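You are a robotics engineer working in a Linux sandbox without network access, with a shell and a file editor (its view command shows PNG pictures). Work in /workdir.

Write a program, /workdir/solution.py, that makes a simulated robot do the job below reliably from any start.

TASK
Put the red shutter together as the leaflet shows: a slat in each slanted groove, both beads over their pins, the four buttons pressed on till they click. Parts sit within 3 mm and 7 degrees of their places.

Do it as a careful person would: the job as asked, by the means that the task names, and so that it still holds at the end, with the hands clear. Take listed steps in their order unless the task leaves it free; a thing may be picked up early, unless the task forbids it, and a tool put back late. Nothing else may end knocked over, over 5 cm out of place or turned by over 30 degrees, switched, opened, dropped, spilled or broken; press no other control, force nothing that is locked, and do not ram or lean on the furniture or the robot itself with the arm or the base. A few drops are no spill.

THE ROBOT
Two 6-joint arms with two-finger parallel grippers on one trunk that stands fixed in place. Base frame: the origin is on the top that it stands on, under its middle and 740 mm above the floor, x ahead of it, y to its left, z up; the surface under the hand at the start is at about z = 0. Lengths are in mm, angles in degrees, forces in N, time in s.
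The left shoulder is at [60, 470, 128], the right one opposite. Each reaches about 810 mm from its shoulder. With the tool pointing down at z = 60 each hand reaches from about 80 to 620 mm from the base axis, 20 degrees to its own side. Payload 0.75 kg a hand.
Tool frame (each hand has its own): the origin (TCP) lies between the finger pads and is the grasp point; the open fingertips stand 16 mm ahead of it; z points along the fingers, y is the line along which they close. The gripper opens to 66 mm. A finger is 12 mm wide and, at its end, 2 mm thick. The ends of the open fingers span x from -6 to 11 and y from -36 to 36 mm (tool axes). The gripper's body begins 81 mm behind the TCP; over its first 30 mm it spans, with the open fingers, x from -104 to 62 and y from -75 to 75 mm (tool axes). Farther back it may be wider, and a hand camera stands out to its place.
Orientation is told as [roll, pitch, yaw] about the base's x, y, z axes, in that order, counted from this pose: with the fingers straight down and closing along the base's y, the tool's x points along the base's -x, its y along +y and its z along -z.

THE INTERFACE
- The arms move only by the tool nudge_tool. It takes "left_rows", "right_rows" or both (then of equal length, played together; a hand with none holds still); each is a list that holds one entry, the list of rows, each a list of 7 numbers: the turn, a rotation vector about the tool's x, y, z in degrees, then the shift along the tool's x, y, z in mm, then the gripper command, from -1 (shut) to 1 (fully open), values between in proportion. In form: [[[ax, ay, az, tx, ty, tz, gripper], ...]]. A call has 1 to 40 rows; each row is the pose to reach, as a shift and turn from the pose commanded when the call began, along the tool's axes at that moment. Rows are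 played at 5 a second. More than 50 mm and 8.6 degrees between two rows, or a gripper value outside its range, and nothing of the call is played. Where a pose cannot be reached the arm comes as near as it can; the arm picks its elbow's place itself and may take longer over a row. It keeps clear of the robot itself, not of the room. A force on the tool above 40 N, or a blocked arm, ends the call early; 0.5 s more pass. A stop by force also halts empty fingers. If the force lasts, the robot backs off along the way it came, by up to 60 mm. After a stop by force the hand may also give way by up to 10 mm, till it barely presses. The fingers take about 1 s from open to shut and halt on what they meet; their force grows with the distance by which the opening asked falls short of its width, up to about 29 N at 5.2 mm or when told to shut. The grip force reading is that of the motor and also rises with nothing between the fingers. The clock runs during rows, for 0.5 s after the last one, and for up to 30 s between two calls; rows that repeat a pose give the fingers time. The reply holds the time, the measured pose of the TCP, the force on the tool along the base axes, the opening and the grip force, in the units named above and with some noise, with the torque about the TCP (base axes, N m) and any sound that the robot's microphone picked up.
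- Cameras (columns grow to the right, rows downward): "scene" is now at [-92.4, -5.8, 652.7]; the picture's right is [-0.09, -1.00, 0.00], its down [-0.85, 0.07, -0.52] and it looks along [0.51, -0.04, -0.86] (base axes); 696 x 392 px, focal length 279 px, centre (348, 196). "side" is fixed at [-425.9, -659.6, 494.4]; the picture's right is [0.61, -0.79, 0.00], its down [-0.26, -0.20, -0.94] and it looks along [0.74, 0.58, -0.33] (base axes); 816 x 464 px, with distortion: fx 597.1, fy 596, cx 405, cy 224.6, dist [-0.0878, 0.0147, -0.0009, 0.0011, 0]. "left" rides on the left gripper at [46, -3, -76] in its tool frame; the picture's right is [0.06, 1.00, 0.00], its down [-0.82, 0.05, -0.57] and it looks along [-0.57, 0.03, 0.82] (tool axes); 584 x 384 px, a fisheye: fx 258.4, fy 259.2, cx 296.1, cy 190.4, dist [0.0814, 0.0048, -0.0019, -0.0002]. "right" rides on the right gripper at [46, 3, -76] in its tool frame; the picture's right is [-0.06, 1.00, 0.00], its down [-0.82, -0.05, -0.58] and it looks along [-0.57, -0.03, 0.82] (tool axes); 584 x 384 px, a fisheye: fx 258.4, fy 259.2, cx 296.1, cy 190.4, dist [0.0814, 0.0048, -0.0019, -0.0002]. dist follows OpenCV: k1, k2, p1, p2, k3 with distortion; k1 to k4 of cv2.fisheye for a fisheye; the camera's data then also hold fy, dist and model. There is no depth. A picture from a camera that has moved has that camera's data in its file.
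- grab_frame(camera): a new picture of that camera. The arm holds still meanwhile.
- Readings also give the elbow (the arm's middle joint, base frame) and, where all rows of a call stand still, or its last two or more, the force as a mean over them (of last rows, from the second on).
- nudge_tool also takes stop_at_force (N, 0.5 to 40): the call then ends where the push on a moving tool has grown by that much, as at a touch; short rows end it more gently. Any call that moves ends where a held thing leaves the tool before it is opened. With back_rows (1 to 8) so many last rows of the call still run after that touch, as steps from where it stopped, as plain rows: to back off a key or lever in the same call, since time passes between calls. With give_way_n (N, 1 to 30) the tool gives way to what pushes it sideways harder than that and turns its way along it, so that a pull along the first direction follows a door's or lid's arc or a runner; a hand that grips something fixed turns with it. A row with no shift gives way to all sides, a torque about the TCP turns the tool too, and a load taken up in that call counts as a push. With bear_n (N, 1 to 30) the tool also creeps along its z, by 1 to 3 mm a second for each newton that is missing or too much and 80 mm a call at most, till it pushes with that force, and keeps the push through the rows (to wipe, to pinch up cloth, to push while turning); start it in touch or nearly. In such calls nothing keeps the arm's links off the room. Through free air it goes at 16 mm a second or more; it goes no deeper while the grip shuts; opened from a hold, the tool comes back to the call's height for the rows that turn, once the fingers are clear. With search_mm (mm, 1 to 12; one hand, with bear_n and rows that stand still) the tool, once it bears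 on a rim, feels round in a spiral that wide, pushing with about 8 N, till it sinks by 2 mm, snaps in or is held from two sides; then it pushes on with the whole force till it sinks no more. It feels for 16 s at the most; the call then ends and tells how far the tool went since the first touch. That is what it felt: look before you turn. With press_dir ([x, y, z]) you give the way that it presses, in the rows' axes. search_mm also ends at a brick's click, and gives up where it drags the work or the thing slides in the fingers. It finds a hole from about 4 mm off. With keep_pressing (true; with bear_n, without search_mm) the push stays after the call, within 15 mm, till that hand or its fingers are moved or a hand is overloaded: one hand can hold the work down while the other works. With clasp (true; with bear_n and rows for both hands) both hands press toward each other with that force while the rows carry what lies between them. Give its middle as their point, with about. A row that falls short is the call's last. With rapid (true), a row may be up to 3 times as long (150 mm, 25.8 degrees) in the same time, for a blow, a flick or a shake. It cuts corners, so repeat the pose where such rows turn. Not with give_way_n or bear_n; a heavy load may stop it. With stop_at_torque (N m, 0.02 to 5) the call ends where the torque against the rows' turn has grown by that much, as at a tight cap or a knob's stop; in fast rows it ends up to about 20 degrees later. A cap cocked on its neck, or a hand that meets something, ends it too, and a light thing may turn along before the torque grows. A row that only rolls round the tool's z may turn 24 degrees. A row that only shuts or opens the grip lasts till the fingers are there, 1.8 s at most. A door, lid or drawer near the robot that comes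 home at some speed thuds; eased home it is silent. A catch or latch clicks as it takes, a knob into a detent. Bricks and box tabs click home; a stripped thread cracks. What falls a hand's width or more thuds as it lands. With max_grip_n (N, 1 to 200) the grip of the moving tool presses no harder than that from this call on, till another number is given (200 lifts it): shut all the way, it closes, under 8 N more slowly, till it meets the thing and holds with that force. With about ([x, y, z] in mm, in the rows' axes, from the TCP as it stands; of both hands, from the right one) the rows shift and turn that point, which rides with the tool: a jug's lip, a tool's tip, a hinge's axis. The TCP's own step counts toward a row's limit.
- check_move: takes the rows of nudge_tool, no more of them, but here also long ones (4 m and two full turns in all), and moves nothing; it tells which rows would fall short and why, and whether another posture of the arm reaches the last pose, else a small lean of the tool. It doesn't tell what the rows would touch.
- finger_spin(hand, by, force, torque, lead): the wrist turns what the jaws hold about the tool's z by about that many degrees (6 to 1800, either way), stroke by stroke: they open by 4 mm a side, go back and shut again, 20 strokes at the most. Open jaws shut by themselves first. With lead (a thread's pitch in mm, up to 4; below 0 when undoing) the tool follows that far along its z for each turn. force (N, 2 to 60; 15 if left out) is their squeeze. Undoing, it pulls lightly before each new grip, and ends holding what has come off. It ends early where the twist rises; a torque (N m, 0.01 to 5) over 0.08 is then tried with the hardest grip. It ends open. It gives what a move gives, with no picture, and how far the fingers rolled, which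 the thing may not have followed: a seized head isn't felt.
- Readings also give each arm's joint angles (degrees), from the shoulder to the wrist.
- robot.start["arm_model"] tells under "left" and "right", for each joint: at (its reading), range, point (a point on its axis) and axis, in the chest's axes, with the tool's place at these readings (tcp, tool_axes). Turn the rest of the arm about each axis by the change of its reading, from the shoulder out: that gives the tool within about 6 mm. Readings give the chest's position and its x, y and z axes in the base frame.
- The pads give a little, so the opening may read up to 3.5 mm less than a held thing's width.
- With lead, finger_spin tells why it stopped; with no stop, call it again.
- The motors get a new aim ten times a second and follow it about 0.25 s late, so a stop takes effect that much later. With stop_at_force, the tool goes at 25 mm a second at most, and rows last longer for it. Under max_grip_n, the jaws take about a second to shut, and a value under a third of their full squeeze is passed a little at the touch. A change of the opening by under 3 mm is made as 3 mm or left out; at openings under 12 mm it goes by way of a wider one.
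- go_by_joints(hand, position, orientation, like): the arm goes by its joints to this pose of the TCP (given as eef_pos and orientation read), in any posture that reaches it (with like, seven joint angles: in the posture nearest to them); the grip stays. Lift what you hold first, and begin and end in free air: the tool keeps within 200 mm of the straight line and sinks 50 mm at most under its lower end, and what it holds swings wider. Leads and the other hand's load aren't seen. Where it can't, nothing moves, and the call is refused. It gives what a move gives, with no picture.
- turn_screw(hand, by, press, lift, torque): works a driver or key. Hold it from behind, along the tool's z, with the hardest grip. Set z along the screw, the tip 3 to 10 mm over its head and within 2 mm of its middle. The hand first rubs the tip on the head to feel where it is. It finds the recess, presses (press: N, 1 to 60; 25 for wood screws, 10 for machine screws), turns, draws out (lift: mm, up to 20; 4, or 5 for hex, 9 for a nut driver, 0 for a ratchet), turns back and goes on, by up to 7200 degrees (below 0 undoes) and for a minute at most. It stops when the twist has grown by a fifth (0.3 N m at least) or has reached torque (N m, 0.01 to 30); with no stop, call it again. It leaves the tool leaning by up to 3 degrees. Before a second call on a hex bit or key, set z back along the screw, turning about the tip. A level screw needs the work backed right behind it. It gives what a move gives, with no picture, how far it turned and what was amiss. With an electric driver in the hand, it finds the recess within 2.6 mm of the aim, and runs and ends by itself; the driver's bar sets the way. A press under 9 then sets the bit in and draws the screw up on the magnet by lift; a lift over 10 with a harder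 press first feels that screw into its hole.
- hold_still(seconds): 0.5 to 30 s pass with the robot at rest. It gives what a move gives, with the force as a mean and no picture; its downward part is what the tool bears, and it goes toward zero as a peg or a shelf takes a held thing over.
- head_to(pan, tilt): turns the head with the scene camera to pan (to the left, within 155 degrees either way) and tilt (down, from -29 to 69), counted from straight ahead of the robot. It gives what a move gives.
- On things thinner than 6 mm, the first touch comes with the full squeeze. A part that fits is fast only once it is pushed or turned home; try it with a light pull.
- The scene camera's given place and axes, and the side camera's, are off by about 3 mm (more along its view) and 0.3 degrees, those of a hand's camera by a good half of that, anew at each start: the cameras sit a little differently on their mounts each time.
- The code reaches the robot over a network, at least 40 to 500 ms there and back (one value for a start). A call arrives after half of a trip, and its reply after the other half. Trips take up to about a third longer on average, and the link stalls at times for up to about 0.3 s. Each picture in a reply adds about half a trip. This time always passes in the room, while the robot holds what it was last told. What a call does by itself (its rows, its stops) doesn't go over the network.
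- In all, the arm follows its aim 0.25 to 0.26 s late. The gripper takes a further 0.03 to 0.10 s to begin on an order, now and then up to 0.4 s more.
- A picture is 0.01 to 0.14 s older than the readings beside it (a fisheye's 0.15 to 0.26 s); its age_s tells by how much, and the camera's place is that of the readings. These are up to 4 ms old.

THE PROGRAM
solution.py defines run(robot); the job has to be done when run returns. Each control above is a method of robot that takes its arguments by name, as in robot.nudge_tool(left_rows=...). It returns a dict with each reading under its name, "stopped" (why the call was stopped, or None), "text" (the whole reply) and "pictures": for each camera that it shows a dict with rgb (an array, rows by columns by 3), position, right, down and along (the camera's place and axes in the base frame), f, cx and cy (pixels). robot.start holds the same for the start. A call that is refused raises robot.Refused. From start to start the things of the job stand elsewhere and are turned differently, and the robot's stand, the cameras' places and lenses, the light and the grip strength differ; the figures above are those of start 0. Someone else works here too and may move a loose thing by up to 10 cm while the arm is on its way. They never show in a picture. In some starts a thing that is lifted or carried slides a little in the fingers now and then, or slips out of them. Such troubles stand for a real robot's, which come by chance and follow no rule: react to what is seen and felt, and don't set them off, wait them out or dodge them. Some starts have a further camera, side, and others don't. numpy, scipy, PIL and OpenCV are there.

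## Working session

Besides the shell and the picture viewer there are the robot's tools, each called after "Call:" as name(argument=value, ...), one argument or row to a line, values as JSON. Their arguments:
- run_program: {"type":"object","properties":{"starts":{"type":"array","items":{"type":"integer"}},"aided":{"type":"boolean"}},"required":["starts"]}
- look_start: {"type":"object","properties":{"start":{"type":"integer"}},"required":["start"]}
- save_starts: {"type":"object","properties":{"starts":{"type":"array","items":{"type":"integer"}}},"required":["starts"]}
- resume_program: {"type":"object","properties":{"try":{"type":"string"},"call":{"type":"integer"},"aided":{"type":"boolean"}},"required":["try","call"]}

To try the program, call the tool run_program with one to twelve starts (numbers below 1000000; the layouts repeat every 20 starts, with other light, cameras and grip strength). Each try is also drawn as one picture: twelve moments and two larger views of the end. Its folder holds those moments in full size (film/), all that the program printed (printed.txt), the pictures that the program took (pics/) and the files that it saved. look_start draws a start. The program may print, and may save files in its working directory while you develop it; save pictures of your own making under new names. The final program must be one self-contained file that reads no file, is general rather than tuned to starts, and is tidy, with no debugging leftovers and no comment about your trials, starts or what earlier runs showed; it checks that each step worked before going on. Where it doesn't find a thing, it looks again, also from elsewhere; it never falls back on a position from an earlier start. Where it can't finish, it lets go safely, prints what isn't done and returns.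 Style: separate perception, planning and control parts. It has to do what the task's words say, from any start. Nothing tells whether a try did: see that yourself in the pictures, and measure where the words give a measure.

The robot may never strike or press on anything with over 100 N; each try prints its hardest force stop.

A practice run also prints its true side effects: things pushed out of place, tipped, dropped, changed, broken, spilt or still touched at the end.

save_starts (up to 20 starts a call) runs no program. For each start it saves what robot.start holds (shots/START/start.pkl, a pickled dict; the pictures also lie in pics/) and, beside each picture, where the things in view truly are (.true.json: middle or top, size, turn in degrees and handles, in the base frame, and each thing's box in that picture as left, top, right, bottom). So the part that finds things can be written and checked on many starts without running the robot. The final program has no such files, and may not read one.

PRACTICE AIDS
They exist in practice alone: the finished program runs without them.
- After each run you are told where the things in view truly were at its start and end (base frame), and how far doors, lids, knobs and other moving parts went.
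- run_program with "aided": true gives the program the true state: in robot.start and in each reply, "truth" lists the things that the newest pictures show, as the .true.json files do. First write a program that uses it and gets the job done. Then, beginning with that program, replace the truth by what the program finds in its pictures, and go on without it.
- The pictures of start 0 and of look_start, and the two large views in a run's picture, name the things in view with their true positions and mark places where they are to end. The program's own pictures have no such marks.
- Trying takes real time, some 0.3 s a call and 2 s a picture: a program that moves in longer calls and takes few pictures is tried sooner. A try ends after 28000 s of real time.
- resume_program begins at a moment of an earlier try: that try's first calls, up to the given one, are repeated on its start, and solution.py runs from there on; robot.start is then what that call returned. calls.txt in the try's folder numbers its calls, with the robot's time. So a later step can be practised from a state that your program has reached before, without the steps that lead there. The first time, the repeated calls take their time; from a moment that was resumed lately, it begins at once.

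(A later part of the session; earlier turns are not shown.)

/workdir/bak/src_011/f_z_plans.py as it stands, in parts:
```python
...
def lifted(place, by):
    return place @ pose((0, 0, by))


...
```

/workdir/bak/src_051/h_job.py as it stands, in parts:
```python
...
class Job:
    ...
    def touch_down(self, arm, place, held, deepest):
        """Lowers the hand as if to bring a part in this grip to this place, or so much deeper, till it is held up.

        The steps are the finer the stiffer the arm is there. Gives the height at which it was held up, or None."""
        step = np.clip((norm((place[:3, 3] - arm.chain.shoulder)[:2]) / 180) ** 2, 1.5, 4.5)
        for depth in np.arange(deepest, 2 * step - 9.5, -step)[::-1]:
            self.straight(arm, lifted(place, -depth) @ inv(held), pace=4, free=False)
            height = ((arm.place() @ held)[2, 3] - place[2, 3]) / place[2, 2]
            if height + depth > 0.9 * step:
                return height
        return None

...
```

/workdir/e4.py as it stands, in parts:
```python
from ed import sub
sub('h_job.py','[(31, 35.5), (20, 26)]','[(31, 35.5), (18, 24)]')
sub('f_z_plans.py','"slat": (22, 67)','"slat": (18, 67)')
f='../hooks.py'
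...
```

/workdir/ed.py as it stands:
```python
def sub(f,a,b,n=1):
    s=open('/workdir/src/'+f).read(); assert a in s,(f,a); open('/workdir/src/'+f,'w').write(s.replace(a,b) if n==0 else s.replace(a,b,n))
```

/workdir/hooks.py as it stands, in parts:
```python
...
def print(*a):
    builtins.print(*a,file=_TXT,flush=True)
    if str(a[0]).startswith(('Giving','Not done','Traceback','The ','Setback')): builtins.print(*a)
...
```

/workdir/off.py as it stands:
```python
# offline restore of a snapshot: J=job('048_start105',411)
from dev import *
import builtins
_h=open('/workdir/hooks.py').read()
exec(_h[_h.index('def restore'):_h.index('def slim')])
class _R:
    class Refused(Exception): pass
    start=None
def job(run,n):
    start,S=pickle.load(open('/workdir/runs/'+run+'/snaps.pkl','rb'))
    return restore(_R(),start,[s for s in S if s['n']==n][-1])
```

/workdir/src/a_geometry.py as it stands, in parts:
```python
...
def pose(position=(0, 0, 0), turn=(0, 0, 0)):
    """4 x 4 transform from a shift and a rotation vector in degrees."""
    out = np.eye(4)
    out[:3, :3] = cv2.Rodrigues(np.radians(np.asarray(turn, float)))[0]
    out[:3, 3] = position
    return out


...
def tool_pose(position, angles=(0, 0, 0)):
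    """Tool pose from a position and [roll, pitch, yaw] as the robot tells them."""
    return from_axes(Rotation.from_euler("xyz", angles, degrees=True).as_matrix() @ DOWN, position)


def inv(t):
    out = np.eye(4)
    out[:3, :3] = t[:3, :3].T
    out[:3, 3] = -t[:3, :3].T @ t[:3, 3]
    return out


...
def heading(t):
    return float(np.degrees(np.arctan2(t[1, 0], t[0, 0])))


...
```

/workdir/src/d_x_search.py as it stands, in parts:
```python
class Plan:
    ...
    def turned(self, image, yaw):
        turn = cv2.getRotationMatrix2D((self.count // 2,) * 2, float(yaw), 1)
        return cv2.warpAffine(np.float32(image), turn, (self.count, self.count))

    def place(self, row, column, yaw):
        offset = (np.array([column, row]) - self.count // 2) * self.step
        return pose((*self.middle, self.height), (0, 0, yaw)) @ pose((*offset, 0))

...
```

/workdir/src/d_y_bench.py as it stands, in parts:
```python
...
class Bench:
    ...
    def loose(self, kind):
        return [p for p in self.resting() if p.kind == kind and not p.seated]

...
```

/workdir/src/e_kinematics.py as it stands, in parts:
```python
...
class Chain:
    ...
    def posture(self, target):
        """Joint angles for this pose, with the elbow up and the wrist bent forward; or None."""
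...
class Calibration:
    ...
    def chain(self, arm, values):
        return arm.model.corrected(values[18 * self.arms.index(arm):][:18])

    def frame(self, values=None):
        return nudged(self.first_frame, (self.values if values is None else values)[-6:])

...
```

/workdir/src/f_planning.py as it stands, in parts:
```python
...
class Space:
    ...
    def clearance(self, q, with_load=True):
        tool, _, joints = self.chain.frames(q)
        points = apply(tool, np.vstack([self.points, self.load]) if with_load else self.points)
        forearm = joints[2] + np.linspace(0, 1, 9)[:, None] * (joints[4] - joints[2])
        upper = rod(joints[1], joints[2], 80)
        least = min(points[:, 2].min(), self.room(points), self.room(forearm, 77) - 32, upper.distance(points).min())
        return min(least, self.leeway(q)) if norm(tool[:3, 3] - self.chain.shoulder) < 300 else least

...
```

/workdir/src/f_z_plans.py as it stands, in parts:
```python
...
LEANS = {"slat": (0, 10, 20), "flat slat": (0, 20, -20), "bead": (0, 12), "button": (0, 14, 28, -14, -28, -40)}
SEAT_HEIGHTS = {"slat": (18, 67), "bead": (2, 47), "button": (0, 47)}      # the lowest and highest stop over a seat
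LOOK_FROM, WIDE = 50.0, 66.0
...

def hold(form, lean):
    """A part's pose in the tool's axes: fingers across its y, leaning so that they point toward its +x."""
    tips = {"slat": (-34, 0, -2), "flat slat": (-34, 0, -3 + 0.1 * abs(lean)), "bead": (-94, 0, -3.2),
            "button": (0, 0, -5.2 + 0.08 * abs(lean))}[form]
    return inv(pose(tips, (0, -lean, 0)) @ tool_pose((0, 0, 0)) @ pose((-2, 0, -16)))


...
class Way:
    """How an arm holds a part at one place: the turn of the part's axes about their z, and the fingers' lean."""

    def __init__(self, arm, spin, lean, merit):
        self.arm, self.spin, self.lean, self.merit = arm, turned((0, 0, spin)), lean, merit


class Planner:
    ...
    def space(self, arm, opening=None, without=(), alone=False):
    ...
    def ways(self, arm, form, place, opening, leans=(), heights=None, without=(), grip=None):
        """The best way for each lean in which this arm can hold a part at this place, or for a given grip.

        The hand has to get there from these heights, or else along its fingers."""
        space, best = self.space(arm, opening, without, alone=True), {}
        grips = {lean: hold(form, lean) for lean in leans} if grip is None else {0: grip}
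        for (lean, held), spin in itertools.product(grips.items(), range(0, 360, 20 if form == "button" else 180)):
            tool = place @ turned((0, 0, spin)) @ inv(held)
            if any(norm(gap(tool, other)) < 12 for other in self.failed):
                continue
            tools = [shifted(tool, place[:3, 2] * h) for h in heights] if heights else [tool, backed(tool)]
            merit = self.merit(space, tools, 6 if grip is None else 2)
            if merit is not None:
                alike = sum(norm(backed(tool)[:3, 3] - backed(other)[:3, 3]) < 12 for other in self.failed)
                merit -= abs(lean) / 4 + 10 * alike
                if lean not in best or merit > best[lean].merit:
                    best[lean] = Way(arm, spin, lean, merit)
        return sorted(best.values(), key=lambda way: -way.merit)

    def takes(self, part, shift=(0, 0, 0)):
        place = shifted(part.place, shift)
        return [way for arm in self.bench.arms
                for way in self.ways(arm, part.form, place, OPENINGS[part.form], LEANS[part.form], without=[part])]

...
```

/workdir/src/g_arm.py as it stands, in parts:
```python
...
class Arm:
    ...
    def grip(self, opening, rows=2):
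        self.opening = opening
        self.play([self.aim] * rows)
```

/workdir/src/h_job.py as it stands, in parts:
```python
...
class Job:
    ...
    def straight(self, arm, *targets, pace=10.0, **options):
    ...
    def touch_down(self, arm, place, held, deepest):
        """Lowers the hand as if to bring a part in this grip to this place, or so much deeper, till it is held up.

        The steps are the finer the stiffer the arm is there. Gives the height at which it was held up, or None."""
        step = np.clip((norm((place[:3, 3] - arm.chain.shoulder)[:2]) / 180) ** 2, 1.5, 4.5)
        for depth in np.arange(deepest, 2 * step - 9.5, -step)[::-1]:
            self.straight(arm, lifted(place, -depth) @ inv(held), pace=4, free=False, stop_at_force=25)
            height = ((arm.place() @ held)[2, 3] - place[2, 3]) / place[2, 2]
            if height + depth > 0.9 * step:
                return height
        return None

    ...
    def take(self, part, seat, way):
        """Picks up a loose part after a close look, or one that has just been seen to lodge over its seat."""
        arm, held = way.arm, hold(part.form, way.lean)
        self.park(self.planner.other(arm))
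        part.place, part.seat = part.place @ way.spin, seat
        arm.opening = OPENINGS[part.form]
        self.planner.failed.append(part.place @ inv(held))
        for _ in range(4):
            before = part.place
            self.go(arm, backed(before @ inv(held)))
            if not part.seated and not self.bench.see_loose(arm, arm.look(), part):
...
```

```bash
cd /workdir; cp -r src bak/src_053_drag; cp bak/src_051/f_z_plans.py src/f_z_plans.py; cp bak/src_051/h_job.py src/h_job.py
python3 - <<'E'
from ed import sub
sub('h_job.py', "self.straight(arm, lifted(place, -depth) @ inv(held), pace=4, free=False)\n", "self.straight(arm, lifted(place, -depth) @ inv(held), pace=4, free=False, stop_at_force=25)\n")
sub('h_job.py', "arm, held = way.arm, hold(part.form, way.lean)", "arm, held = way.arm, way.held")
sub('f_z_plans.py', '''SEAT_HEIGHTS =''', '''OUTWARD = {"flat slat": (0, 16, 32)}                                       # a grip may be so much nearer the end
SEAT_HEIGHTS =''')
sub('f_z_plans.py', '''def hold(form, lean):
''', '''def hold(form, lean, outward=0):
''')
sub('f_z_plans.py', '''return inv(pose(tips, (0, -lean, 0)) @ tool_pose((0, 0, 0)) @ pose((-2, 0, -16)))''', '''return inv(pose(tips - X * outward, (0, -lean, 0)) @ tool_pose((0, 0, 0)) @ pose((-2, 0, -16)))''')
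sub('f_z_plans.py', '''    """How an arm holds a part at one place: the turn of the part's axes about their z, and the fingers' lean."""

    def __init__(self, arm, spin, lean, merit):
        self.arm, self.spin, self.lean, self.merit = arm, turned((0, 0, spin)), lean, merit''',
'''    """How an arm holds a part at one place: the turn of the part's axes about their z, the fingers' lean, the grip."""

    def __init__(self, arm, spin, lean, held, merit):
        self.arm, self.spin, self.lean, self.held, self.merit = arm, turned((0, 0, spin)), lean, held, merit''')
sub('f_z_plans.py', '''        grips = {lean: hold(form, lean) for lean in leans} if grip is None else {0: grip}
        for (lean, held), spin in itertools.product(grips.items(), range(0, 360, 20 if form == "button" else 180)):
''', '''        grips = [(lean, outward, hold(form, lean, outward)) for lean in leans for outward in OUTWARD.get(form, [0])]
        spins = range(0, 360, 20 if form == "button" else 180)
        for (lean, outward, held), spin in itertools.product(grips if grip is None else [(0, 0, grip)], spins):
''')
sub('f_z_plans.py', "merit -= abs(lean) / 4 + 10 * alike", "merit -= (abs(lean) + outward) / 4 + 10 * alike")
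sub('f_z_plans.py', "Way(arm, spin, lean, merit)\n        return", "Way(arm, spin, lean, held, merit)\n        return")
E
grep -n "draw_out\|DRAW\|hold(" hooks.py; cat t77.py; cat src/f_planning.py src/b_parts.py
```

```text
131:wrap(Job,'draw_out',lambda J,part,way,shift: print(pn(J.link),'DRAW',part.place[:3,3].round(),way.arm.side,shift.round()))
from off import *
import time
for n in (232,374):
    J=job('051_start120',n); B=J.bench; P=J.planner
    part=[p for p in B.loose('slat') if p.form=='flat slat'][0]; t=time.time(); s=P.slide(part)
    print(n,[(w.lean,round(w.merit)) for w in P.takes(part)],s and (s[1].arm.side,s[1].merit,s[2],[(w.lean,round(w.merit)) for w in P.takes(part,s[2])]),'%.1fs'%(time.time()-t))


class Blocked(Exception):
    """A step cannot be done from here."""


class GiveUp(Exception):
    """The job cannot be finished."""


def rod(a, b, width):
    along = unit(b - a)
    across = unit(np.cross(along, X if abs(along[2]) > 0.9 else Z))
    axes = np.array([along, across, np.cross(along, across)]).T
    return Box(from_axes(axes, (a + b) / 2), (norm(b - a), width, width))


HAND_BODY = [Box.between((-27, -76, -97), (27, 76, -68)),        # the fingers' rail, in the tool's axes
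             Box.between((27, -9, -92), (62, 9, -68)),           # the camera
             Box.between((-104, -24, -142), (-27, 24, -90)),     # the bracket across from it
             Box.between((-40, -34, -230), (32, 34, -97))]       # the wrist


def finger_slices(opening, marks):
    """The fingers are wedges: for each, blocks between these distances from its tip."""
    return [Box.between((-4 - 0.42 * min(far, 58), s * opening / 2, 16 - near),
                        (8 + 0.48 * min(far, 58), s * (opening / 2 + min(2 + 0.43 * far, 25)), 16 - far))
            for s in (1, -1) for near, far in marks]


@functools.lru_cache(maxsize=None)
def hand_points(opening):
    slices = finger_slices(opening, [(s, s) for s in (0, 5, 10, 15, 21, 28, 36, 46, 58, 72)])
    return np.vstack([block.surface(16) for block in HAND_BODY + slices])


def arm_blocks(chain, q, opening):
    tool, _, points = chain.frames(q)
    hand = HAND_BODY + finger_slices(opening, ((0, 8), (8, 20), (20, 38), (38, 84)))
    return [rod(points[1], points[2], 90), rod(points[2], points[4], 70)] + [block.moved(tool) for block in hand]


def pillar(foot, width, height):
    """An eight-sided block."""
    return [Box(pose(foot + Z * height / 2, (0, 0, yaw)), (width, 0.414 * width, height)) for yaw in range(0, 180, 45)]


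def robot_feet(chains):
    """What the camera post and the arms stand on."""
    blocks = pillar(np.zeros(3), 104, 55) + [Box.between((-40, -40, 55), (40, 40, 115))]
    for chain in chains:
        foot = chain.shoulder * [1, 1, 0]
        blocks += pillar(foot, 202, 10) + pillar(foot, 132, 82) + pillar(foot, 110, 170)
        blocks.append(Box.between(foot + (-200, -55, 0), foot + (-60, 55, 62)))
    return blocks


class Space:
    """The room as one arm has to mind it, with this opening and this load (a block in the tool's axes)."""

    def __init__(self, chain, blocks, opening, load=None):
        self.chain = chain
        self.points = hand_points(round(opening))
        self.load = np.empty((0, 3)) if load is None else load.surface(12)
        self.back = np.array([inv(block.place) for block in blocks])
        self.half = np.array([block.half for block in blocks])

    def room(self, points, most=45.0):
        """How far these points are from the nearest block."""
        middle = points.mean(0)
        reach = np.linalg.norm(points - middle, axis=1).max() + most
        near = box_distance(self.back[:, :3, :3] @ middle + self.back[:, :3, 3], self.half) < reach
        local = points @ self.back[near, :3, :3].transpose(0, 2, 1) + self.back[near, None, :3, 3]
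        return box_distance(local, self.half[near, None]).min(initial=most)

    def clearance(self, q, with_load=True):
        tool, _, joints = self.chain.frames(q)
        points = apply(tool, np.vstack([self.points, self.load]) if with_load else self.points)
        forearm = joints[2] + np.linspace(0, 1, 9)[:, None] * (joints[4] - joints[2])
        upper = rod(joints[1], joints[2], 80)
        least = min(points[:, 2].min(), self.room(points), self.room(forearm, 77) - 32, upper.distance(points).min())
        return min(least, self.leeway(q)) if norm(tool[:3, 3] - self.chain.shoulder) < 300 else least

    def leeway(self, q):
        """How far the hand is from the ring round the arm's foot that the robot keeps it out of."""
        x, y, z = (apply(self.chain.as_read.forward(q), hand_points(66)) - self.chain.shoulder * [1, 1, 0]).T
        return box_distance(np.c_[np.hypot(x, y), z - 64], np.array([110, 22])).min()

    def allows(self, tool, clearance, ease=4.0, with_load=True):
        """The posture for this pose if it is easy and clear enough, else None."""
        q = self.chain.posture(tool)
        return q if q is not None and self.chain.ease(q) >= ease and self.clearance(q, with_load) >= clearance else None

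    def line(self, q, target):
        """Postures along the straight way from q to a pose, or None."""
        path, least = [q], min(1, self.chain.ease(q) - 1)
        for tool in steps_between(self.chain.forward(q), target, 14, 3):
            q = self.chain.solve(tool, q)
            if q is None or self.chain.ease(q) < least or np.abs(q - path[-1]).max() > 20:
                return None
            path.append(q)
        return path

    @staticmethod
    def swing(a, b):
        return list(np.linspace(a, b, 2 + int(np.abs(b - a).max() / 2)))

    def is_clear(self, path, ends, margin=16.0):
        """Whether the path keeps the margin, or near the route's ends at least as much room as they have."""
        places, needed = np.array([self.chain.forward(q)[:3, 3] for q in path]), margin
        for end in ends:
            apart = np.linalg.norm(places - self.chain.forward(end)[:3, 3], axis=1)
            needed = np.minimum(needed, self.clearance(end) - 1.5 + 0.2 * np.maximum(apart - 25, 0))
        return all(self.clearance(q) >= least for q, least in zip(path, needed))

    def exits(self, q):
        """Ways out of a posture into freer air: none, or upward and toward the shoulder."""
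        yield [q]
        tool = self.chain.forward(q)
        inward = unit((self.chain.shoulder - tool[:3, 3]) * [1, 1, 0])
        for up, back in ((35, 0), (70, 0), (35, 50), (70, 60), (130, 30), (130, 120), (200, 100),
                         (60, -80), (150, -100)):
            path = self.line(q, shifted(tool, Z * up + inward * back))
            if path and self.is_clear(path, [q]):
                yield path

    def route(self, q, goal, rest):
        """A clear path between two postures: straight, by the joints, by way of the resting one, or drawn in."""
        direct = self.line(q, self.chain.forward(goal))
        if direct and np.abs(direct[-1] - goal).max() < 5 and self.is_clear(direct, [q, goal]):
            return direct
        pairs = sorted(((a, b[::-1]) for b in list(self.exits(goal)) for a in list(self.exits(q))),
                       key=lambda pair: len(pair[0]) + len(pair[1]))
        for middle in ([], [rest], [np.r_[end[0], rest[1:]] for end in (q, goal)]):
            for out, into in pairs:
                stops = [out[-1]] + middle + [into[0]]
                across = [p for a, b in zip(stops, stops[1:]) for p in self.swing(a, b)]
                if self.is_clear(across, [q, goal]):
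                    return out + across + into
        raise Blocked("no clear way for the arm")


# ============================== the kit ==============================
# Frame axes: origin on the table under its middle, y along it and away from the heart, z up.
# A part's axes: origin in its middle, x along it, z up as it is to be taken.

FRAME_TOP, FRAME_FOOT = 51.0, 9.0
SLANT = 30.0
MOUTHS = -119.4 + 33.0 * np.arange(9)
SLAT = np.array([158.0, 7.0, 36.0])
BEAD = np.array([350.0, 27.0, 9.0])
BUTTON = np.array([18.0, 18.0, 16.0])
STILE, PIN_SPAN, PIN_TOP = 86.5, 130.0, 70.0
COMB_FLOOR, REST_TOP = 6.0, 12.0
GROOVE_DEPTH = 21.8                     # down the slant, from a groove's mouth to the middle of its slat

SIZES = {"slat": SLAT, "flat slat": SLAT[[0, 2, 1]], "bead": BEAD, "button": BUTTON}
FORMS = {"slat": ("slat", "flat slat"), "bead": ("bead",), "button": ("button",)}       # how a kind of part may lie
COUNTS = {"slat": 9, "bead": 2, "button": 4}

GROOVES = [pose((0, y, FRAME_TOP), (SLANT, 0, 0)) @ pose((0, 0, -GROOVE_DEPTH)) for y in MOUTHS]
BEAD_SEATS = [pose((s * STILE, 0, FRAME_TOP + BEAD[2] / 2), (0, 0, 90)) for s in (1, -1)]
BUTTON_SEATS = [pose((s * STILE, t * PIN_SPAN, FRAME_TOP + BEAD[2] + BUTTON[2] / 2)) for s in (1, -1) for t in (-1, 1)]

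SEATS = {"slat": GROOVES, "bead": BEAD_SEATS, "button": BUTTON_SEATS}

FRAME_BLOCKS = [Box.between((70 * s, -200, FRAME_FOOT), (100 * s, 200, FRAME_TOP)) for s in (1, -1)] + [
    Box.between((-70, -200, FRAME_FOOT), (70, -135.5, FRAME_TOP)),
    Box.between((-70, 180.4, FRAME_FOOT), (70, 200, FRAME_TOP))]
FRAME_AREA = Box.between((-104, -204, 0), (104, 204, PIN_TOP))
PINS = [Box(pose((*seat[:2, 3], (FRAME_TOP + PIN_TOP) / 2)), (6, 6, PIN_TOP - FRAME_TOP)) for seat in BUTTON_SEATS]
JIG = [block for s in (1, -1) for block in (Box.between((-113, 166 * s, 0), (113, 200 * s, 27)),
                                            Box.between((-32, 200 * s, 0), (32, 213 * s, 27)))]
STANDS = {"slat": [Box.between((-60, -22, -24), (60, 22, -18))]     # what a part waits on, in its own axes
          + [Box.between((43 * s, -22, -24), (60 * s, 22, -5)) for s in (1, -1)],
          "bead": [Box.between((-94, -28, -16.5), (94, 28, -4.5))]}
LEAFLET = Box(pose((193, 0, 135), (0, 29, 0)), (6, 414, 310))       # it stands somewhere along y


def kind_of(form):
    return form.split()[-1]
```

```bash
cd /workdir; sed -i '/draw_out/d' hooks.py; cat > t77.py <<'E'
from off import *
import time
for n in (232,374):
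    J=job('051_start120',n); B=J.bench; P=J.planner
    part=[p for p in B.loose('slat') if p.form=='flat slat'][0]; t=time.time()
    print(n,part.place[:3,3].round(),[(w.arm.side,w.lean,(inv(w.held)[:3,3]).round(),(part.place@w.spin@inv(w.held))[:3,3].round(),round(w.merit)) for w in P.takes(part)],'%.1fs'%(time.time()-t))
E
python3 t77.py; cat src/d_y_bench.py
```

```text
232 [307. 256.   3.] [('left', 20, array([-38.,   0.,  15.]), array([269., 252.,  18.]), 0), ('left', 0, array([-48.,   0.,  13.]), array([259., 251.,  16.]), -25)] 0.1s
374 [307. 255.   3.] [('left', 20, array([-38.,   0.,  15.]), array([269., 252.,  18.]), 3), ('left', 0, array([-48.,   0.,  13.]), array([259., 251.,  16.]), -28)] 0.1s


CONVINCING, LIKELY = 0.8, 0.7           # shares of a shape's edges that a picture bears out

# How far a part may be from a guess, in shifts and turns; the likeliest case comes first.
LYING = {"slat": ([12, 5, 0.4, 0.5, 0.2, 2], [8, 5, 4, 6, 3, 2]),
         "flat slat": ([8, 6, 0.3, 0.3, 0.2, 3], [8, 8, 8, 12, 6, 3]),
         "bead": ([5, 5, 0.4, 0.5, 0.2, 2], [6, 6, 5, 8, 2, 2]),
         "button": ([6, 6, 0.1, 0.1, 0.1, 0.1],)}
CARRIED = ([3, 1.5, 3, 0.2, 0.5, 0.5], [4, 1.5, 5, 0.2, 4, 0.5])
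HELD = {"slat": ([2.5, 1.5, 0.3, 0.2, 0.5, 0.5], [2.5, 1.5, 0.5, 0.2, 2.5, 0.5], CARRIED[1]),
        "bead": ([3, 1.5, 3, 0.2, 2.5, 0.5],),
        "button": ([2, 1, 0.2, 0.1, 0.5, 0.1],)}
OFFERED = ([2, 2, 2, 0.5, 0.5, 0.5], [4, 4, 4, 1, 3, 3], [10, 3, 8, 1, 5, 2])
SEATED, STUCK = ([1, 1, 4, 1, 1, 0.3],), ([1.5, 1, 6, 2, 3, 0.3],)

# Other guesses: how far a slat may have swung in the fingers, and how a part may have lodged over its seat.
SWINGS = (15, -15, 30, -30, 45, -45, 60, -60)
LODGED = {"slat": [pose((0, 0, 12))] + [pose((6 * end, 0, 15), (0, -10.5 * end, 0)) for end in (1, -1)],
          "bead": [pose((0, 0, 18))], "button": []}

TOPS = {"slat": [COMB_FLOOR + SLAT[2]], "flat slat": [7, 28, 50], "bead": [REST_TOP + BEAD[2]], "button": [BUTTON[2]]}


def is_likely(fit):
    return fit.fair > LIKELY and fit.count >= 15


def fit_in(view, shape, place, spread, reaches, blockers=(), pivot=None, tries=0):
    """Fits a shape from a guess in the base frame, and from other starts round it till one is convincing.

    The spread counts along the axes of the pivot, or else of the guess."""
    back = inv(view.place)
    pivot, blockers = back @ (place if pivot is None else pivot), [block.moved(back) for block in blockers]
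    best = fit_shape(view, shape, back @ place, spread, reaches, pivot, blockers)
    along = np.outer([1, -1, 2, -2, 3, -3, 4, -4], np.eye(6)[0])
    around = (2 * qmc.Halton(6, scramble=False).random(tries + 1)[1:] - 1) * np.linspace(1.5, 4, tries)[:, None]
    for step in np.vstack([along, around]) * spread if tries else []:
        if is_likely(best) and best.share >= CONVINCING:
            break
        start = pivot @ pose(step[:3], step[3:]) @ inv(pivot) @ back @ place
        fit = fit_shape(view, shape, start, spread, reaches, pivot, blockers)
        best = max(best, fit, key=lambda fit: (is_likely(fit), fit.share * min(fit.count, 30)))
    best.place = view.place @ best.seen
    return best


def best_along(view, shape, fit, step, spread, blockers=(), pivot=None):
    """For a shape that looks much the same a step or two along: the fit that matches most."""
    fits = [fit_in(view, shape, fit.place @ pose(step * count), spread, (6, 4, 3, 2), blockers, pivot)
            for count in (0, -1, 1, -2, 2)]
    return max(fits, key=lambda fit: fit.count)


def fit_part(view, shapes, guesses, spreads, blockers=(), pivot=None):
    """The best likely fit of one of a part's shapes, or None. A later guess or spread has to do clearly better."""
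    best = None
    for spread, place in itertools.product(spreads, guesses):
        least = best.share + 0.1 if best else 0
        fits = [fit_in(view, shape, place, spread, (14, 10, 7, 5, 3, 2), blockers, pivot, 24)
                for shape in shapes if least < 1]
        better = [fit for fit in fits if is_likely(fit) and fit.share > least]
        best = max(better, key=lambda fit: fit.share, default=best)
    return best


class Part:
    """A part: its form, where it was last seen, the seat that it is meant for, and whether it is in."""

    def __init__(self, form, place):
        self.form, self.kind, self.place, self.seat, self.seated = form, kind_of(form), place, None, False

    def block(self):
        return Box(self.place, SIZES[self.form])


class Bench:
    """What is known of the things on the table, and how pictures keep that up to date."""

    def __init__(self, view, arms):
        self.arms, self.parts, self.stands = arms, [], []
        self.feet, self.post = robot_feet([arm.chain for arm in arms]), rod(Z * 90, view.place[:3, 3], 74)
        self.frame = self.leaflet = self.calibration = None

    def find_frame(self, view):
        score, rough = spot_frame(view)
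        if score < 0.5:
            return False
        fit = fit_in(view, FRAME_SHAPE, rough, [6, 6, 3, 0.4, 0.4, 2], (5, 3, 2))
        if fit.share < 0.5:
            return False
        self.frame = pose((*fit.place[:2, 3], 0), (0, 0, heading(fit.place)))
        self.leaflet = spot_leaflet(view, self.frame)
        self.calibration = Calibration(self.arms, self.frame)
        return True

    def resting(self, without=()):
        return [p for p in self.parts if p not in without and all(p is not arm.part for arm in self.arms)]

    def loose(self, kind):
        return [p for p in self.resting() if p.kind == kind and not p.seated]

    def free_seats(self, kind):
        return [seat for seat in SEATS[kind] if not any(p.seated and p.seat is seat for p in self.parts)]

    def forget(self, part, near):
        """Gives up what is known of a part, and of loose ones like it that may have been moved with it."""
        close = [p for p in self.loose(part.kind) if norm(p.place[:2, 3] - near[:2]) < 150]
        self.parts = [p for p in self.parts if p is not part and p not in close]

    def lacking(self, kind):
        return COUNTS[kind] - sum(part.kind == kind for part in self.parts)

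    def frame_blocks(self, grown=0.0):
        return [block.moved(self.frame).grown(grown) for block in FRAME_BLOCKS]

    def obstacles(self, without=()):
        fixed = self.feet + [self.post, self.leaflet] + [block.moved(self.frame) for block in PINS + JIG + FRAME_BLOCKS]
        return fixed + self.stands + [p.block() for p in self.resting(without)]

    def blockers(self, arm, view, without=None):
        """What may hide an edge from this hand's camera."""
        out = [p.block().grown(0.8) for p in self.resting([without])]
        if arm.part and arm.part is not without:
            out.append(Box(view.tool @ arm.held, SIZES[arm.part.form]).grown(2))
        return out

    def see_frame(self, arm, view):
        """The frame's pose as this picture has it, or else as it is known; the calibration learns from it."""
        if not self.free_seats("bead"):
            return self.frame
        blockers = self.blockers(arm, view)
        if self.calibration.count(arm) < 4:
            wide = [5, 5, 5, 3, 3, 3]
            fit = fit_in(view, FRAME_SHAPE, self.frame, wide, (30, 22, 15, 10, 6, 4, 3, 2), blockers, view.place, 20)
            fit = best_along(view, FRAME_SHAPE, fit, Y * (MOUTHS[1] - MOUTHS[0]), wide, blockers, view.place)
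        else:
            narrow = [1.5, 1.5, 1.5, 0.4, 0.4, 0.4]
            fit = fit_in(view, FRAME_SHAPE, self.frame, narrow, (8, 5, 3, 2), blockers, view.place, 12)
        if fit.share < LIKELY or fit.count < 60:
            return self.frame
        self.calibration.learn_frame(arm, view.joints, fit)
        arm.locate(view)
        self.frame = self.calibration.frame()
        return view.place @ fit.seen

    def see_loose(self, arm, view, part):
        """Finds a part near where it was last seen: lying as such parts mostly do, or else as it seemed to lie."""
        half = SIZES[part.form][2] / 2
        usual = pose((*apply(part.place, Z * half)[:2], TOPS[part.form][0] - half), (0, 0, heading(part.place)))
        guesses = [usual, part.place] if norm(gap(usual, part.place)) > 1 else [part.place]
        blockers = self.blockers(arm, view, part) + self.frame_blocks()
        fit = fit_part(view, SHAPES[part.form], guesses, LYING[part.form], blockers)
        if fit:
            part.place = fit.place
        return bool(fit)

    def see_held(self, arm, view, spreads=None):
        """Finds how the part sits in the fingers."""
        kind = arm.part.kind
        fit = fit_part(view, [HELD_SHAPES[kind]], [view.tool @ arm.held], spreads or HELD[kind], pivot=view.tool)
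        if fit:
            if kind == "bead":
                fit = best_along(view, BEAD_SHAPE, fit, X * 3, HELD[kind][0], pivot=view.tool)
            if kind == "slat":
                self.calibration.learn_grip(arm, fit.seen)
            arm.held = arm.chain.mount @ fit.seen
        return bool(fit)

    @staticmethod
    def see_offered(view, place, giver):
        """The pose of a slat that the other hand holds out at about this place, or None."""
        view.finger_line, shapes, pads = np.inf, [HELD_SLAT_SHAPE], lifted(giver.place(), 7)
        swung = [pads @ turned(Y * angle) @ inv(pads) @ place for angle in SWINGS]
        fit = fit_part(view, shapes, [place], OFFERED) or fit_part(view, shapes, swung, OFFERED[1:2])
        return fit and fit.place

    def see_seated(self, arm, view, part):
        """The part's pose in the axes of the seat that it should be in, or None."""
        target, shapes = self.see_frame(arm, view) @ part.seat, SEATED_SHAPES[part.kind]
        blockers = self.blockers(arm, view, part) + self.frame_blocks(-1)[2:]
        fit = fit_part(view, shapes, [target], SEATED, blockers) \
            or fit_part(view, shapes, [target @ off for off in LODGED[part.kind]], STUCK, blockers)
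        return fit and inv(target) @ fit.place

    def spot(self, view, form, middle, side, step):
        """Rough poses, best first, of what looks like a loose part of this form in a square of the table."""
        (length, width, height), ignored, found = SIZES[form], [self.leaflet] + self.feet, []
        if form == "flat slat":
            ignored += [p.block().grown(2) for p in self.resting()]
        else:
            ignored.append(FRAME_AREA.moved(self.frame))
        for top in TOPS[form]:
            if form == "button":
                slats = [p.block().grown(5) for p in self.loose("slat")]
                plan = Plan(view, middle, side, top - 6, step, ignored + slats)
                found += [(score, lifted(place, 6)) for score, place in plan.dots(whiteness(plan.rgb), 0.15)]
            else:
                plan = Plan(view, middle, side, top, step, ignored)
                found += plan.bars(red(plan.rgb), length, width, 11, 0.6) if form == "bead" else \
                    plan.bars(whiteness(plan.rgb), length, width, 5, 0.22)
        return [Part(form, lifted(place, -height / 2)) for _, place in sorted(found, key=lambda item: -item[0])]

    def is_new(self, part):
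        middle = part.place[:3, 3]
        return self.leaflet.distance(middle) > 30 and all(
            p.block().distance(middle) > (8 if p.form == part.form else 1) for p in self.resting())

    def hints(self, view, form):
        """What the scene camera takes for loose parts of this form."""
        fit = fit_in(view, FRAME_SHAPE, self.frame, [4, 4, 4, 0.4, 0.4, 0.4], (5, 3, 2),
                     [p.block() for p in self.resting() if p.seated], view.place)
        if fit.share > 0.5:
            view.place = self.frame @ inv(fit.seen)
        found = self.spot(view, form, (250, 0), 1200, 3 if form == "bead" else 2)
        return [part for part in found if -150 < part.place[0, 3] < 700 and abs(part.place[1, 3]) < 590]

    def find(self, arm, view, form, near):
        """Adds the parts of this form that a hand's picture shows near a place, with what they stand on."""
        for part in self.spot(view, form, near, 640 if form == "bead" else 460, 1.5)[:10]:
            if self.lacking(part.kind) and self.is_new(part) and self.see_loose(arm, view, part) and self.is_new(part):
                self.parts.append(part)
                if form in STANDS and abs(part.place[2, 3] + SIZES[form][2] / 2 - TOPS[form][0]) < 3:
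                    self.stands += [block.moved(part.place) for block in STANDS[form]]
```

```bash
cd /workdir; grep -n "" runs/051_start120/log.txt | sed -n '55,140p' | cut -c1-170; cat > t78.py <<'E'
from off import *
J=job('051_start120',232); B=J.bench; P=J.planner
part=[p for p in B.loose('slat') if p.form=='flat slat'][0]
arm=B.arms[0]; print(B.frame.round(1), heading(part.place))
for op in (46,42):
  sp=P.space(arm,op,[part],alone=True)
  for spin in (0,180):
    for lean in (0,20,-20,35):
        row=[]
        for out in (-34,-20,0,8,16,24,32,38):
            tool=part.place@turned((0,0,spin))@inv(hold('flat slat',lean,out)); q=arm.chain.posture(tool)
            row.append(None if q is None else round(sp.clearance(q,False),1))
        print(op,spin,lean,row)
E
python3 t78.py
```

```text
55:   last [ 0.1 -0.4 18.1 -0.  -0.   0.1] F [-4.0, -6.2, 2.6]
56:   p52 seated -1.3 432/0.97 67/0.97 
57:c173 p52 TAKE slat [410. 406.  24.] -> [ 0. 23. 32.] left 0 t=637
58:c180 p53  PASS
59:   p54 offered [ 0.5 -1.  -0.6  0.   0.1 -0.1] 101/0.99
60:   p55 held d [-0.  -0.  -0.5 -0.  -0.  -0.1] 80/0.93/0.94 
61:   stand d -0.5 calls 2 F [-6.2, -10.1, 5.1]
62:   p56 held d [-0.1 -0.   0.2 -0.   0.3  0.1] 79/0.93/0.95 
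63:   above [ 0.4 -0.1 46.8  0.1 -0.3 -0.1] right
64:   p57 stage [ 0.5 -0.4 30.3  0.  -0.4  0. ] F [-5.1, -7.3, 0.3] d [-0.1  0.  -0.   0.  -0.  -0.1] 78/0.92/0.93 
65:   p58 stage [ 0.6  0.2 17.2 -0.  -0.1  0.1] F [-4.5, -7.7, 0.0] d [-0.1  0.   0.  -0.   0.  -0.1] 74/0.92 
66:   last [ 0.6  0.2 17.2 -0.  -0.1  0.1] F [-4.5, -7.7, 0.0]
67:   p59 seated -1.0 376/0.95 66/0.97 
68:c207 p59 TAKE slat [388. 306.  25.] -> [ 0. 56. 32.] left 0 t=724
69:c214 p60  PASS
70:  [215] nudge_tool stopped in row 11 (left hand): the held thing left the tool; the commanded pose is now the measured one 
71:Setback: a slat is not in the fingers.
72:c218 p61 look slat flat slat [358. 180.   0.] lacking 1
73:c222 p63 look slat [285. 241.  24.] lacking 1
74:c225 p64 look slat [ -48. -554.   24.] lacking 1
75:c227 p65 look slat [ 201. -572.   24.] lacking 1
76:c229 p66 look flat slat [ -38. -590.    4.] lacking 1
77:c232 p67 look flat slat [306. 258.   4.] lacking 0
78:c232 p67 TAKE flat slat [307. 256.   3.] -> [ 0. 56. 32.] left 20 t=905
79:  [236] nudge_tool stopped in row 9 (left hand): the force on the tool passed its limit at 55 N (the readings are from after the stop); the commanded pose is now the m
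80:Setback: a slat was not gripped.
81:c242 p69 look slat flat slat [307. 256.   0.] lacking 0
82:c242 p69 TAKE slat [395. 339.  24.] -> [ 0. 56. 32.] left 0 t=927
83:c248 p70  PASS
84:   p71 offered [-0.7 -1.   0.   0.   0.  -0.1] 102/1.00
85:   p72 held d [-2.4 -0.1 -0.  -0.  -0.1 -0.1] 78/0.91/0.92 
86:   stand d -0.4 calls 2 F [-6.6, -10.4, 5.7]
87:   p73 held d [ 0.   0.1  0.4 -0.   0.4 -0.1] 76/0.89/0.90 75/0.89/0.90 74/0.88/0.90 
88:   above [ 1.3 -1.2 46.3  0.  -0.2 -0.2] right
89:   p74 stage [ 1.7 -0.6 35.   0.6 -4.8 -0.2] F [-5.1, -7.9, 2.0] d [-0.1  0.  -3.2 -0.2 -4.5 -0.1] 70/0.70/0.94 75/0.90 74/0.88 
90:   MISS
91:Setback: a slat missed its seat.
92:   p75 held d [ 0.1 -0.2 -0.5 -0.  -0.1  0.4] 74/0.89/0.90 68/0.77/0.81 
93:   stand d 0.6 calls 2 F [-5.7, -8.9, 6.8]
94:   p76 held d [-0.   0.3  0.3  0.   0.4 -0.3] 75/0.90/0.92 75/0.90/0.92 74/0.89/0.93 
95:   above [ 0.1 -1.2 45.9  0.2 -0.  -0.3] right
96:   p77 stage [ 2.1 -0.3 35.4  0.4 -4.7 -0. ] F [-5.4, -8.7, 0.8] d [-0.1  0.1 -3.1 -0.2 -4.3 -0. ] 68/0.68/0.90 73/0.88/0.89 77/0.90/0.92 
97:   MISS
98:Setback: a slat missed its seat.
99:c284 p77  PASS
100:   p78 offered [-1.2  0.2 -0.6 -0.   0.1  0. ] 99/0.98
101:c292 p78  PASS
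102:   p79 offered [-0.7 -0.1 -0.5  0.   0.  -0.1] 102/1.00
103:   p80 held d [ 0.2 -0.   0.3 -0.   0.  -0.1] 78/0.90/0.91 
104:   stand d -0.3 calls 2 F [-6.7, -10.3, 4.9]
105:   p81 held d [ 0.1  0.1  0.3  0.   0.4 -0.1] 78/0.91/0.93 
106:   above [-0.3 -0.2 46.4  0.1 -0.  -0.2] right
107:   p82 stage [ 0.7 -0.4 30.9  0.3 -0.2  0.1] F [-5.3, -8.2, 0.8] d [-0.1  0.   0.1  0.   0.1 -0.1] 75/0.90 75/0.90 77/0.90 
108:   p83 stage [ 0.5  0.  17.3  0.2 -0.4 -0. ] F [-5.5, -8.8, 1.1] d [-0.  -0.  -0.1  0.  -0.1  0. ] 76/0.92 
109:   last [ 0.5  0.  17.3  0.2 -0.4 -0. ] F [-5.5, -8.8, 1.1]
110:   p84 seated -0.9 338/0.93 66/0.99 
111:c316 p84 TAKE slat [417. 439.  23.] -> [ 0. 90. 32.] left 0 t=1124
112:c323 p85  PASS
113:   p86 offered [-0.4 -0.9 -3.   0.   0.2 -0.1] 102/1.00
114:   p87 held d [ 3.3 -0.   3.7 -0.   0.2  0.1] 73/0.85/0.87 79/0.92/0.93 
115:   stand d -1.0 calls 2 F [-3.7, -7.6, 2.2]
116:   p88 held d [-1.8  0.2  0.3  0.   0.3 -0.3] 74/0.86/0.88 75/0.88/0.89 65/0.66/0.92 
117:   above [-0.1 -0.1 46.7  0.1 -0.  -0.3] right
118:   p89 stage [-1.1  1.2 31.8  0.4 -0.4 -0.4] F [-6.4, -12.4, 0.9] d [ 1.7 -0.1 -0.   0.  -0.   0.1] 74/0.88/0.88 74/0.88/0.88 74/0.88/0.88 
119:   p90 stage [ 0.7  0.1 17.3  0.2  0.1 -0. ] F [-8.1, -13.4, -0.8] d [-0.4  0.   0.2  0.   0.2  0. ] 71/0.89/0.89 70/0.88/0.88 71/0.88 
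120:   last [ 0.7  0.1 17.3  0.2  0.1 -0. ] F [-8.1, -13.4, -0.8]
121:   p91 seated -1.1 301/0.95 60/0.91 
122:c347 p91 TAKE slat [402. 373.  24.] -> [  0. 122.  32.] left 0 t=1203
123:   p93 held d [-0.5 -0.1 -0.1 -0.  -0.  -0.2] 81/0.96 
124:   stand d 1.0 calls 2 F [6.9, -11.4, 2.4]
125:   p94 held d [-0.1 -0.  -0.2  0.  -0.2  0. ] 78/0.96 
126:   above [-0.1 -0.4 47.8 -0.1  0.   0.1] left
127:   p95 stage [-0.   0.1 30.7  0.1  0.2  0. ] F [7.8, -12.8, -1.0] d [-0.1  0.  -0.   0.   0.  -0. ] 82/0.96 
128:   p96 stage [ 0.4  0.3 17.5  0.1  0.2  0. ] F [7.8, -11.8, -3.3] d [-0.5  0.1  0.1  0.   0.1 -0. ] 72/0.94 
129:   last [ 0.4  0.3 17.5  0.1  0.2  0. ] F [7.8, -11.8, -3.3]
130:   p97 seated -0.3 279/0.94 67/0.97 
131:Setback: a slat is out of reach.
132:c374 p98 look slat flat slat [307. 256.   0.] lacking 0
133:c374 p98 TAKE flat slat [307. 255.   3.] -> [  0. 156.  32.] left 20 t=1258
134:Setback: a slat was not gripped.
135:c383 p100 look slat flat slat [307. 257.   0.] lacking 0
136:Setback: a slat is out of reach.
137:c385 p101 look slat flat slat [307. 253.   0.] lacking 0
138:c385 p101 TAKE flat slat [307. 253.   3.] -> [  0. 156.  32.] left 20 t=1294
139:  [389] nudge_tool stopped in row 12 (left hand): the force on the tool passed its limit at 52 N (the readings are from after the stop); the commanded pose is now the
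140:Setback: a slat was not gripped.
[[  1.   -0.    0.  386.6]
 [  0.    1.    0.   23.6]
 [ -0.   -0.    1.    0.1]
 [  0.    0.    0.    1. ]] 5.651400928901876
46 0 0 [np.float64(-8.2), np.float64(-8.1), np.float64(-8.6), np.float64(-4.8), np.float64(-3.0), np.float64(-2.2), np.float64(-2.9), np.float64(-2.3)]
46 0 20 [np.float64(-8.0), np.float64(-7.6), np.float64(-0.9), np.float64(-4.1), np.float64(-4.3), np.float64(-4.3), np.float64(-2.2), np.float64(-2.8)]
46 0 -20 [np.float64(-9.3), np.float64(-9.4), np.float64(-9.5), np.float64(-9.5), np.float64(-12.7), np.float64(-7.6), np.float64(-4.5), np.float64(-2.8)]
46 0 35 [np.float64(-8.8), np.float64(-5.5), np.float64(-3.8), np.float64(-3.8), np.float64(-2.9), np.float64(-1.7), np.float64(-2.5), np.float64(-3.1)]
46 180 0 [np.float64(-8.0), np.float64(-8.1), np.float64(-6.3), np.float64(-6.5), np.float64(-6.1), np.float64(-6.2), np.float64(-6.4), np.float64(-6.1)]
46 180 20 [np.float64(-9.1), np.float64(-7.8), np.float64(-6.2), np.float64(-6.1), np.float64(-6.4), np.float64(-6.2), np.float64(-6.1), np.float64(-5.5)]
46 180 -20 [np.float64(-7.8), np.float64(-9.5), np.float64(-9.5), np.float64(-9.2), np.float64(-9.5), np.float64(-9.5), np.float64(-9.3), np.float64(-8.8)]
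46 180 35 [np.float64(-9.4), np.float64(-9.1), np.float64(-7.3), np.float64(-6.6), np.float64(-6.1), np.float64(-6.5), np.float64(-6.1), np.float64(-6.3)]
42 0 0 [np.float64(-6.2), np.float64(-6.1), np.float64(-6.6), np.float64(-4.7), np.float64(-2.2), np.float64(-0.2), np.float64(-0.9), np.float64(-0.3)]
42 0 20 [np.float64(-6.0), np.float64(-6.0), np.float64(0.2), np.float64(-2.1), np.float64(-2.8), np.float64(-3.6), np.float64(-0.2), np.float64(-0.8)]
42 0 -20 [np.float64(-7.3), np.float64(-8.6), np.float64(-9.5), np.float64(-9.5), np.float64(-10.7), np.float64(-7.4), np.float64(-4.5), np.float64(-2.6)]
42 0 35 [np.float64(-6.8), np.float64(-5.5), np.float64(-3.8), np.float64(-3.8), np.float64(-2.7), np.float64(-0.2), np.float64(-0.5), np.float64(-1.1)]
42 180 0 [np.float64(-6.0), np.float64(-6.1), np.float64(-5.5), np.float64(-5.7), np.float64(-5.7), np.float64(-5.7), np.float64(-5.7), np.float64(-5.7)]
42 180 20 [np.float64(-7.1), np.float64(-5.9), np.float64(-6.0), np.float64(-6.2), np.float64(-5.5), np.float64(-5.1), np.float64(-5.1), np.float64(-5.0)]
42 180 -20 [np.float64(-7.1), np.float64(-9.5), np.float64(-9.7), np.float64(-8.4), np.float64(-7.7), np.float64(-8.1), np.float64(-7.3), np.float64(-6.8)]
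42 180 35 [np.float64(-8.4), np.float64(-7.1), np.float64(-6.3), np.float64(-6.0), np.float64(-6.3), np.float64(-6.1), np.float64(-6.2), np.float64(-4.4)]
```

```bash
cd /workdir; for r in 030 038 045 046 048 051; do echo "== $r"; for d in runs/${r}_start*; do s=$(grep -h "Setback" $d/printed.txt | sed 's/Setback: //' | sort | uniq -c | awk '{$1=$1};1' | tr '\n' ' '); echo "${d#runs/}: $s"; done; done | cut -c1-260
```

```text
== 030
030_start40: 2 a bead is not in the fingers. 3 a button missed its seat. 1 a button was not gripped. 1 a slat missed its seat. 
030_start41: 3 a button missed its seat. 1 a slat missed its seat. 
030_start42: 
030_start43: 2 a bead missed its seat. 2 a button missed its seat. 
030_start44: 2 a button missed its seat. 
030_start45: 1 a bead missed its seat. 1 a button is out of reach. 2 a button missed its seat. 1 a button was not gripped. 1 a slat missed its seat. 
030_start46: 1 a button is not where it was. 3 a button missed its seat. 2 a slat is not in the fingers. 
030_start47: 
030_start48: 1 a button did not click. 1 a button is not where it was. 2 a slat missed its seat. 
030_start49: 
030_start50: 
030_start51: 2 a button missed its seat. 
== 038
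038_start64: 1 a button is not where it was. 
038_start65: 1 a button is not where it was. 
038_start66: 6 a bead missed its seat. 1 a slat had to be pushed home. 1 a slat is not in the fingers. 4 a slat missed its seat. 14 the other hand missed the slat. 
038_start67: 22 a bead missed its seat. 3 a slat had to be pushed home. 1 a slat missed its seat. 
038_start68: 1 a bead missed its seat. 1 a slat missed its seat. 
038_start69: 5 a bead missed its seat. 6 a button did not click. 1 a button is not where it was. 3 a button missed its seat. 3 a slat had to be pushed home. 
038_start70: 6 a bead missed its seat. 1 a slat had to be pushed home. 2 a slat is not in the fingers. 1 a slat missed its seat. 16 no room to set the bead down. 
038_start71: 1 a slat is not in the fingers. 1 a slat is not seen to sit well in the fingers. 24 the other hand missed the slat. 
038_start72: 3 a button is not where it was. 
038_start73: 5 a button did not click. 1 a pose is out of reach. 3 a slat missed its seat. 
038_start74: 2 a bead is not in the fingers. 2 a slat is not in the fingers. 
038_start75: 1 a bead missed its seat. 1 a button is not where it was. 
== 045
045_start76: 1 a slat is not in the fingers. 
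045_start77: 1 a slat is not in the fingers. 
045_start78: 14 a slat missed its seat. 1 a slat was not gripped. 
045_start79: 
045_start80: 1 a button is not where it was. 
045_start81: 1 a pose is out of reach. 
045_start82: 1 a button is not in the fingers. 1 a button is not where it was. 
045_start83: 1 a bead is not in the fingers. 
045_start84: 1 a button is not where it was. 1 a slat missed its seat. 
045_start85: 
045_start86: 1 a bead missed its seat. 1 a button is not where it was. 1 a slat is not in the fingers. 
045_start87: 
== 046
046_start88: 2 a button is not where it was. 1 a slat is not where it was. 
046_start89: 1 a slat missed its seat. 
046_start90: 1 a slat is not in the fingers. 2 a slat missed its seat. 
046_start91: 
046_start92: 1 a button is not where it was. 1 a slat is not in the fingers. 1 a slat missed its seat. 
046_start93: 1 a button did not click. 
046_start94: 
046_start95: 
046_start96: 2 a slat missed its seat. 
046_start97: 1 a slat is not in the fingers. 
046_start98: 
046_start99: 1 a button is not where it was. 
== 048
048_start100: 2 a bead is not in the fingers. 1 a button is not where it was. 1 a slat is not in the fingers. 2 a slat missed its seat. 
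048_start101: 1 a button is not where it was. 1 a slat missed its seat. 
048_start102: 1 a slat had to be pushed home. 1 a slat is not in the fingers. 
048_start103: 1 a bead is not in the fingers. 2 a bead missed its seat. 
048_start104: 1 a bead missed its seat. 1 a button is not where it was. 1 a button was not gripped. 
048_start105: 1 a button is not where it was. 1 a button was not gripped. 1 a slat is not in the fingers. 12 no clear way for the arm. 
048_start106: 1 a button missed its seat. 2 a slat missed its seat. 
048_start107: 1 a bead is not in the fingers. 
048_start108: 1 a slat is not in the fingers. 
048_start109: 
048_start110: 1 a button is not where it was. 
048_start111: 1 a button is not where it was. 
== 051
051_start112: 1 a bead is not in the fingers. 5 a bead missed its seat. 3 a button is not where it was. 1 a slat is not in the fingers. 
051_start113: 
051_start114: 
051_start115: 1 a slat missed its seat. 
051_start116: 1 a slat had to be pushed home. 1 a slat is not seen to sit well in the fingers. 5 a slat missed its seat. 
051_start117: 1 a button was not gripped. 
051_start118: 2 a button is not where it was. 
051_start119: 1 a button is not where it was. 1 a button missed its seat. 1 a slat is not in the fingers. 2 a slat missed its seat. 
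051_start120: 2 a slat is not in the fingers. 5 a slat is out of reach. 2 a slat missed its seat. 6 a slat was not gripped. 
051_start121: 1 a slat is not seen to sit well in the fingers. 
051_start122: 1 a button missed its seat. 2 a slat missed its seat. 
051_start123: 
```

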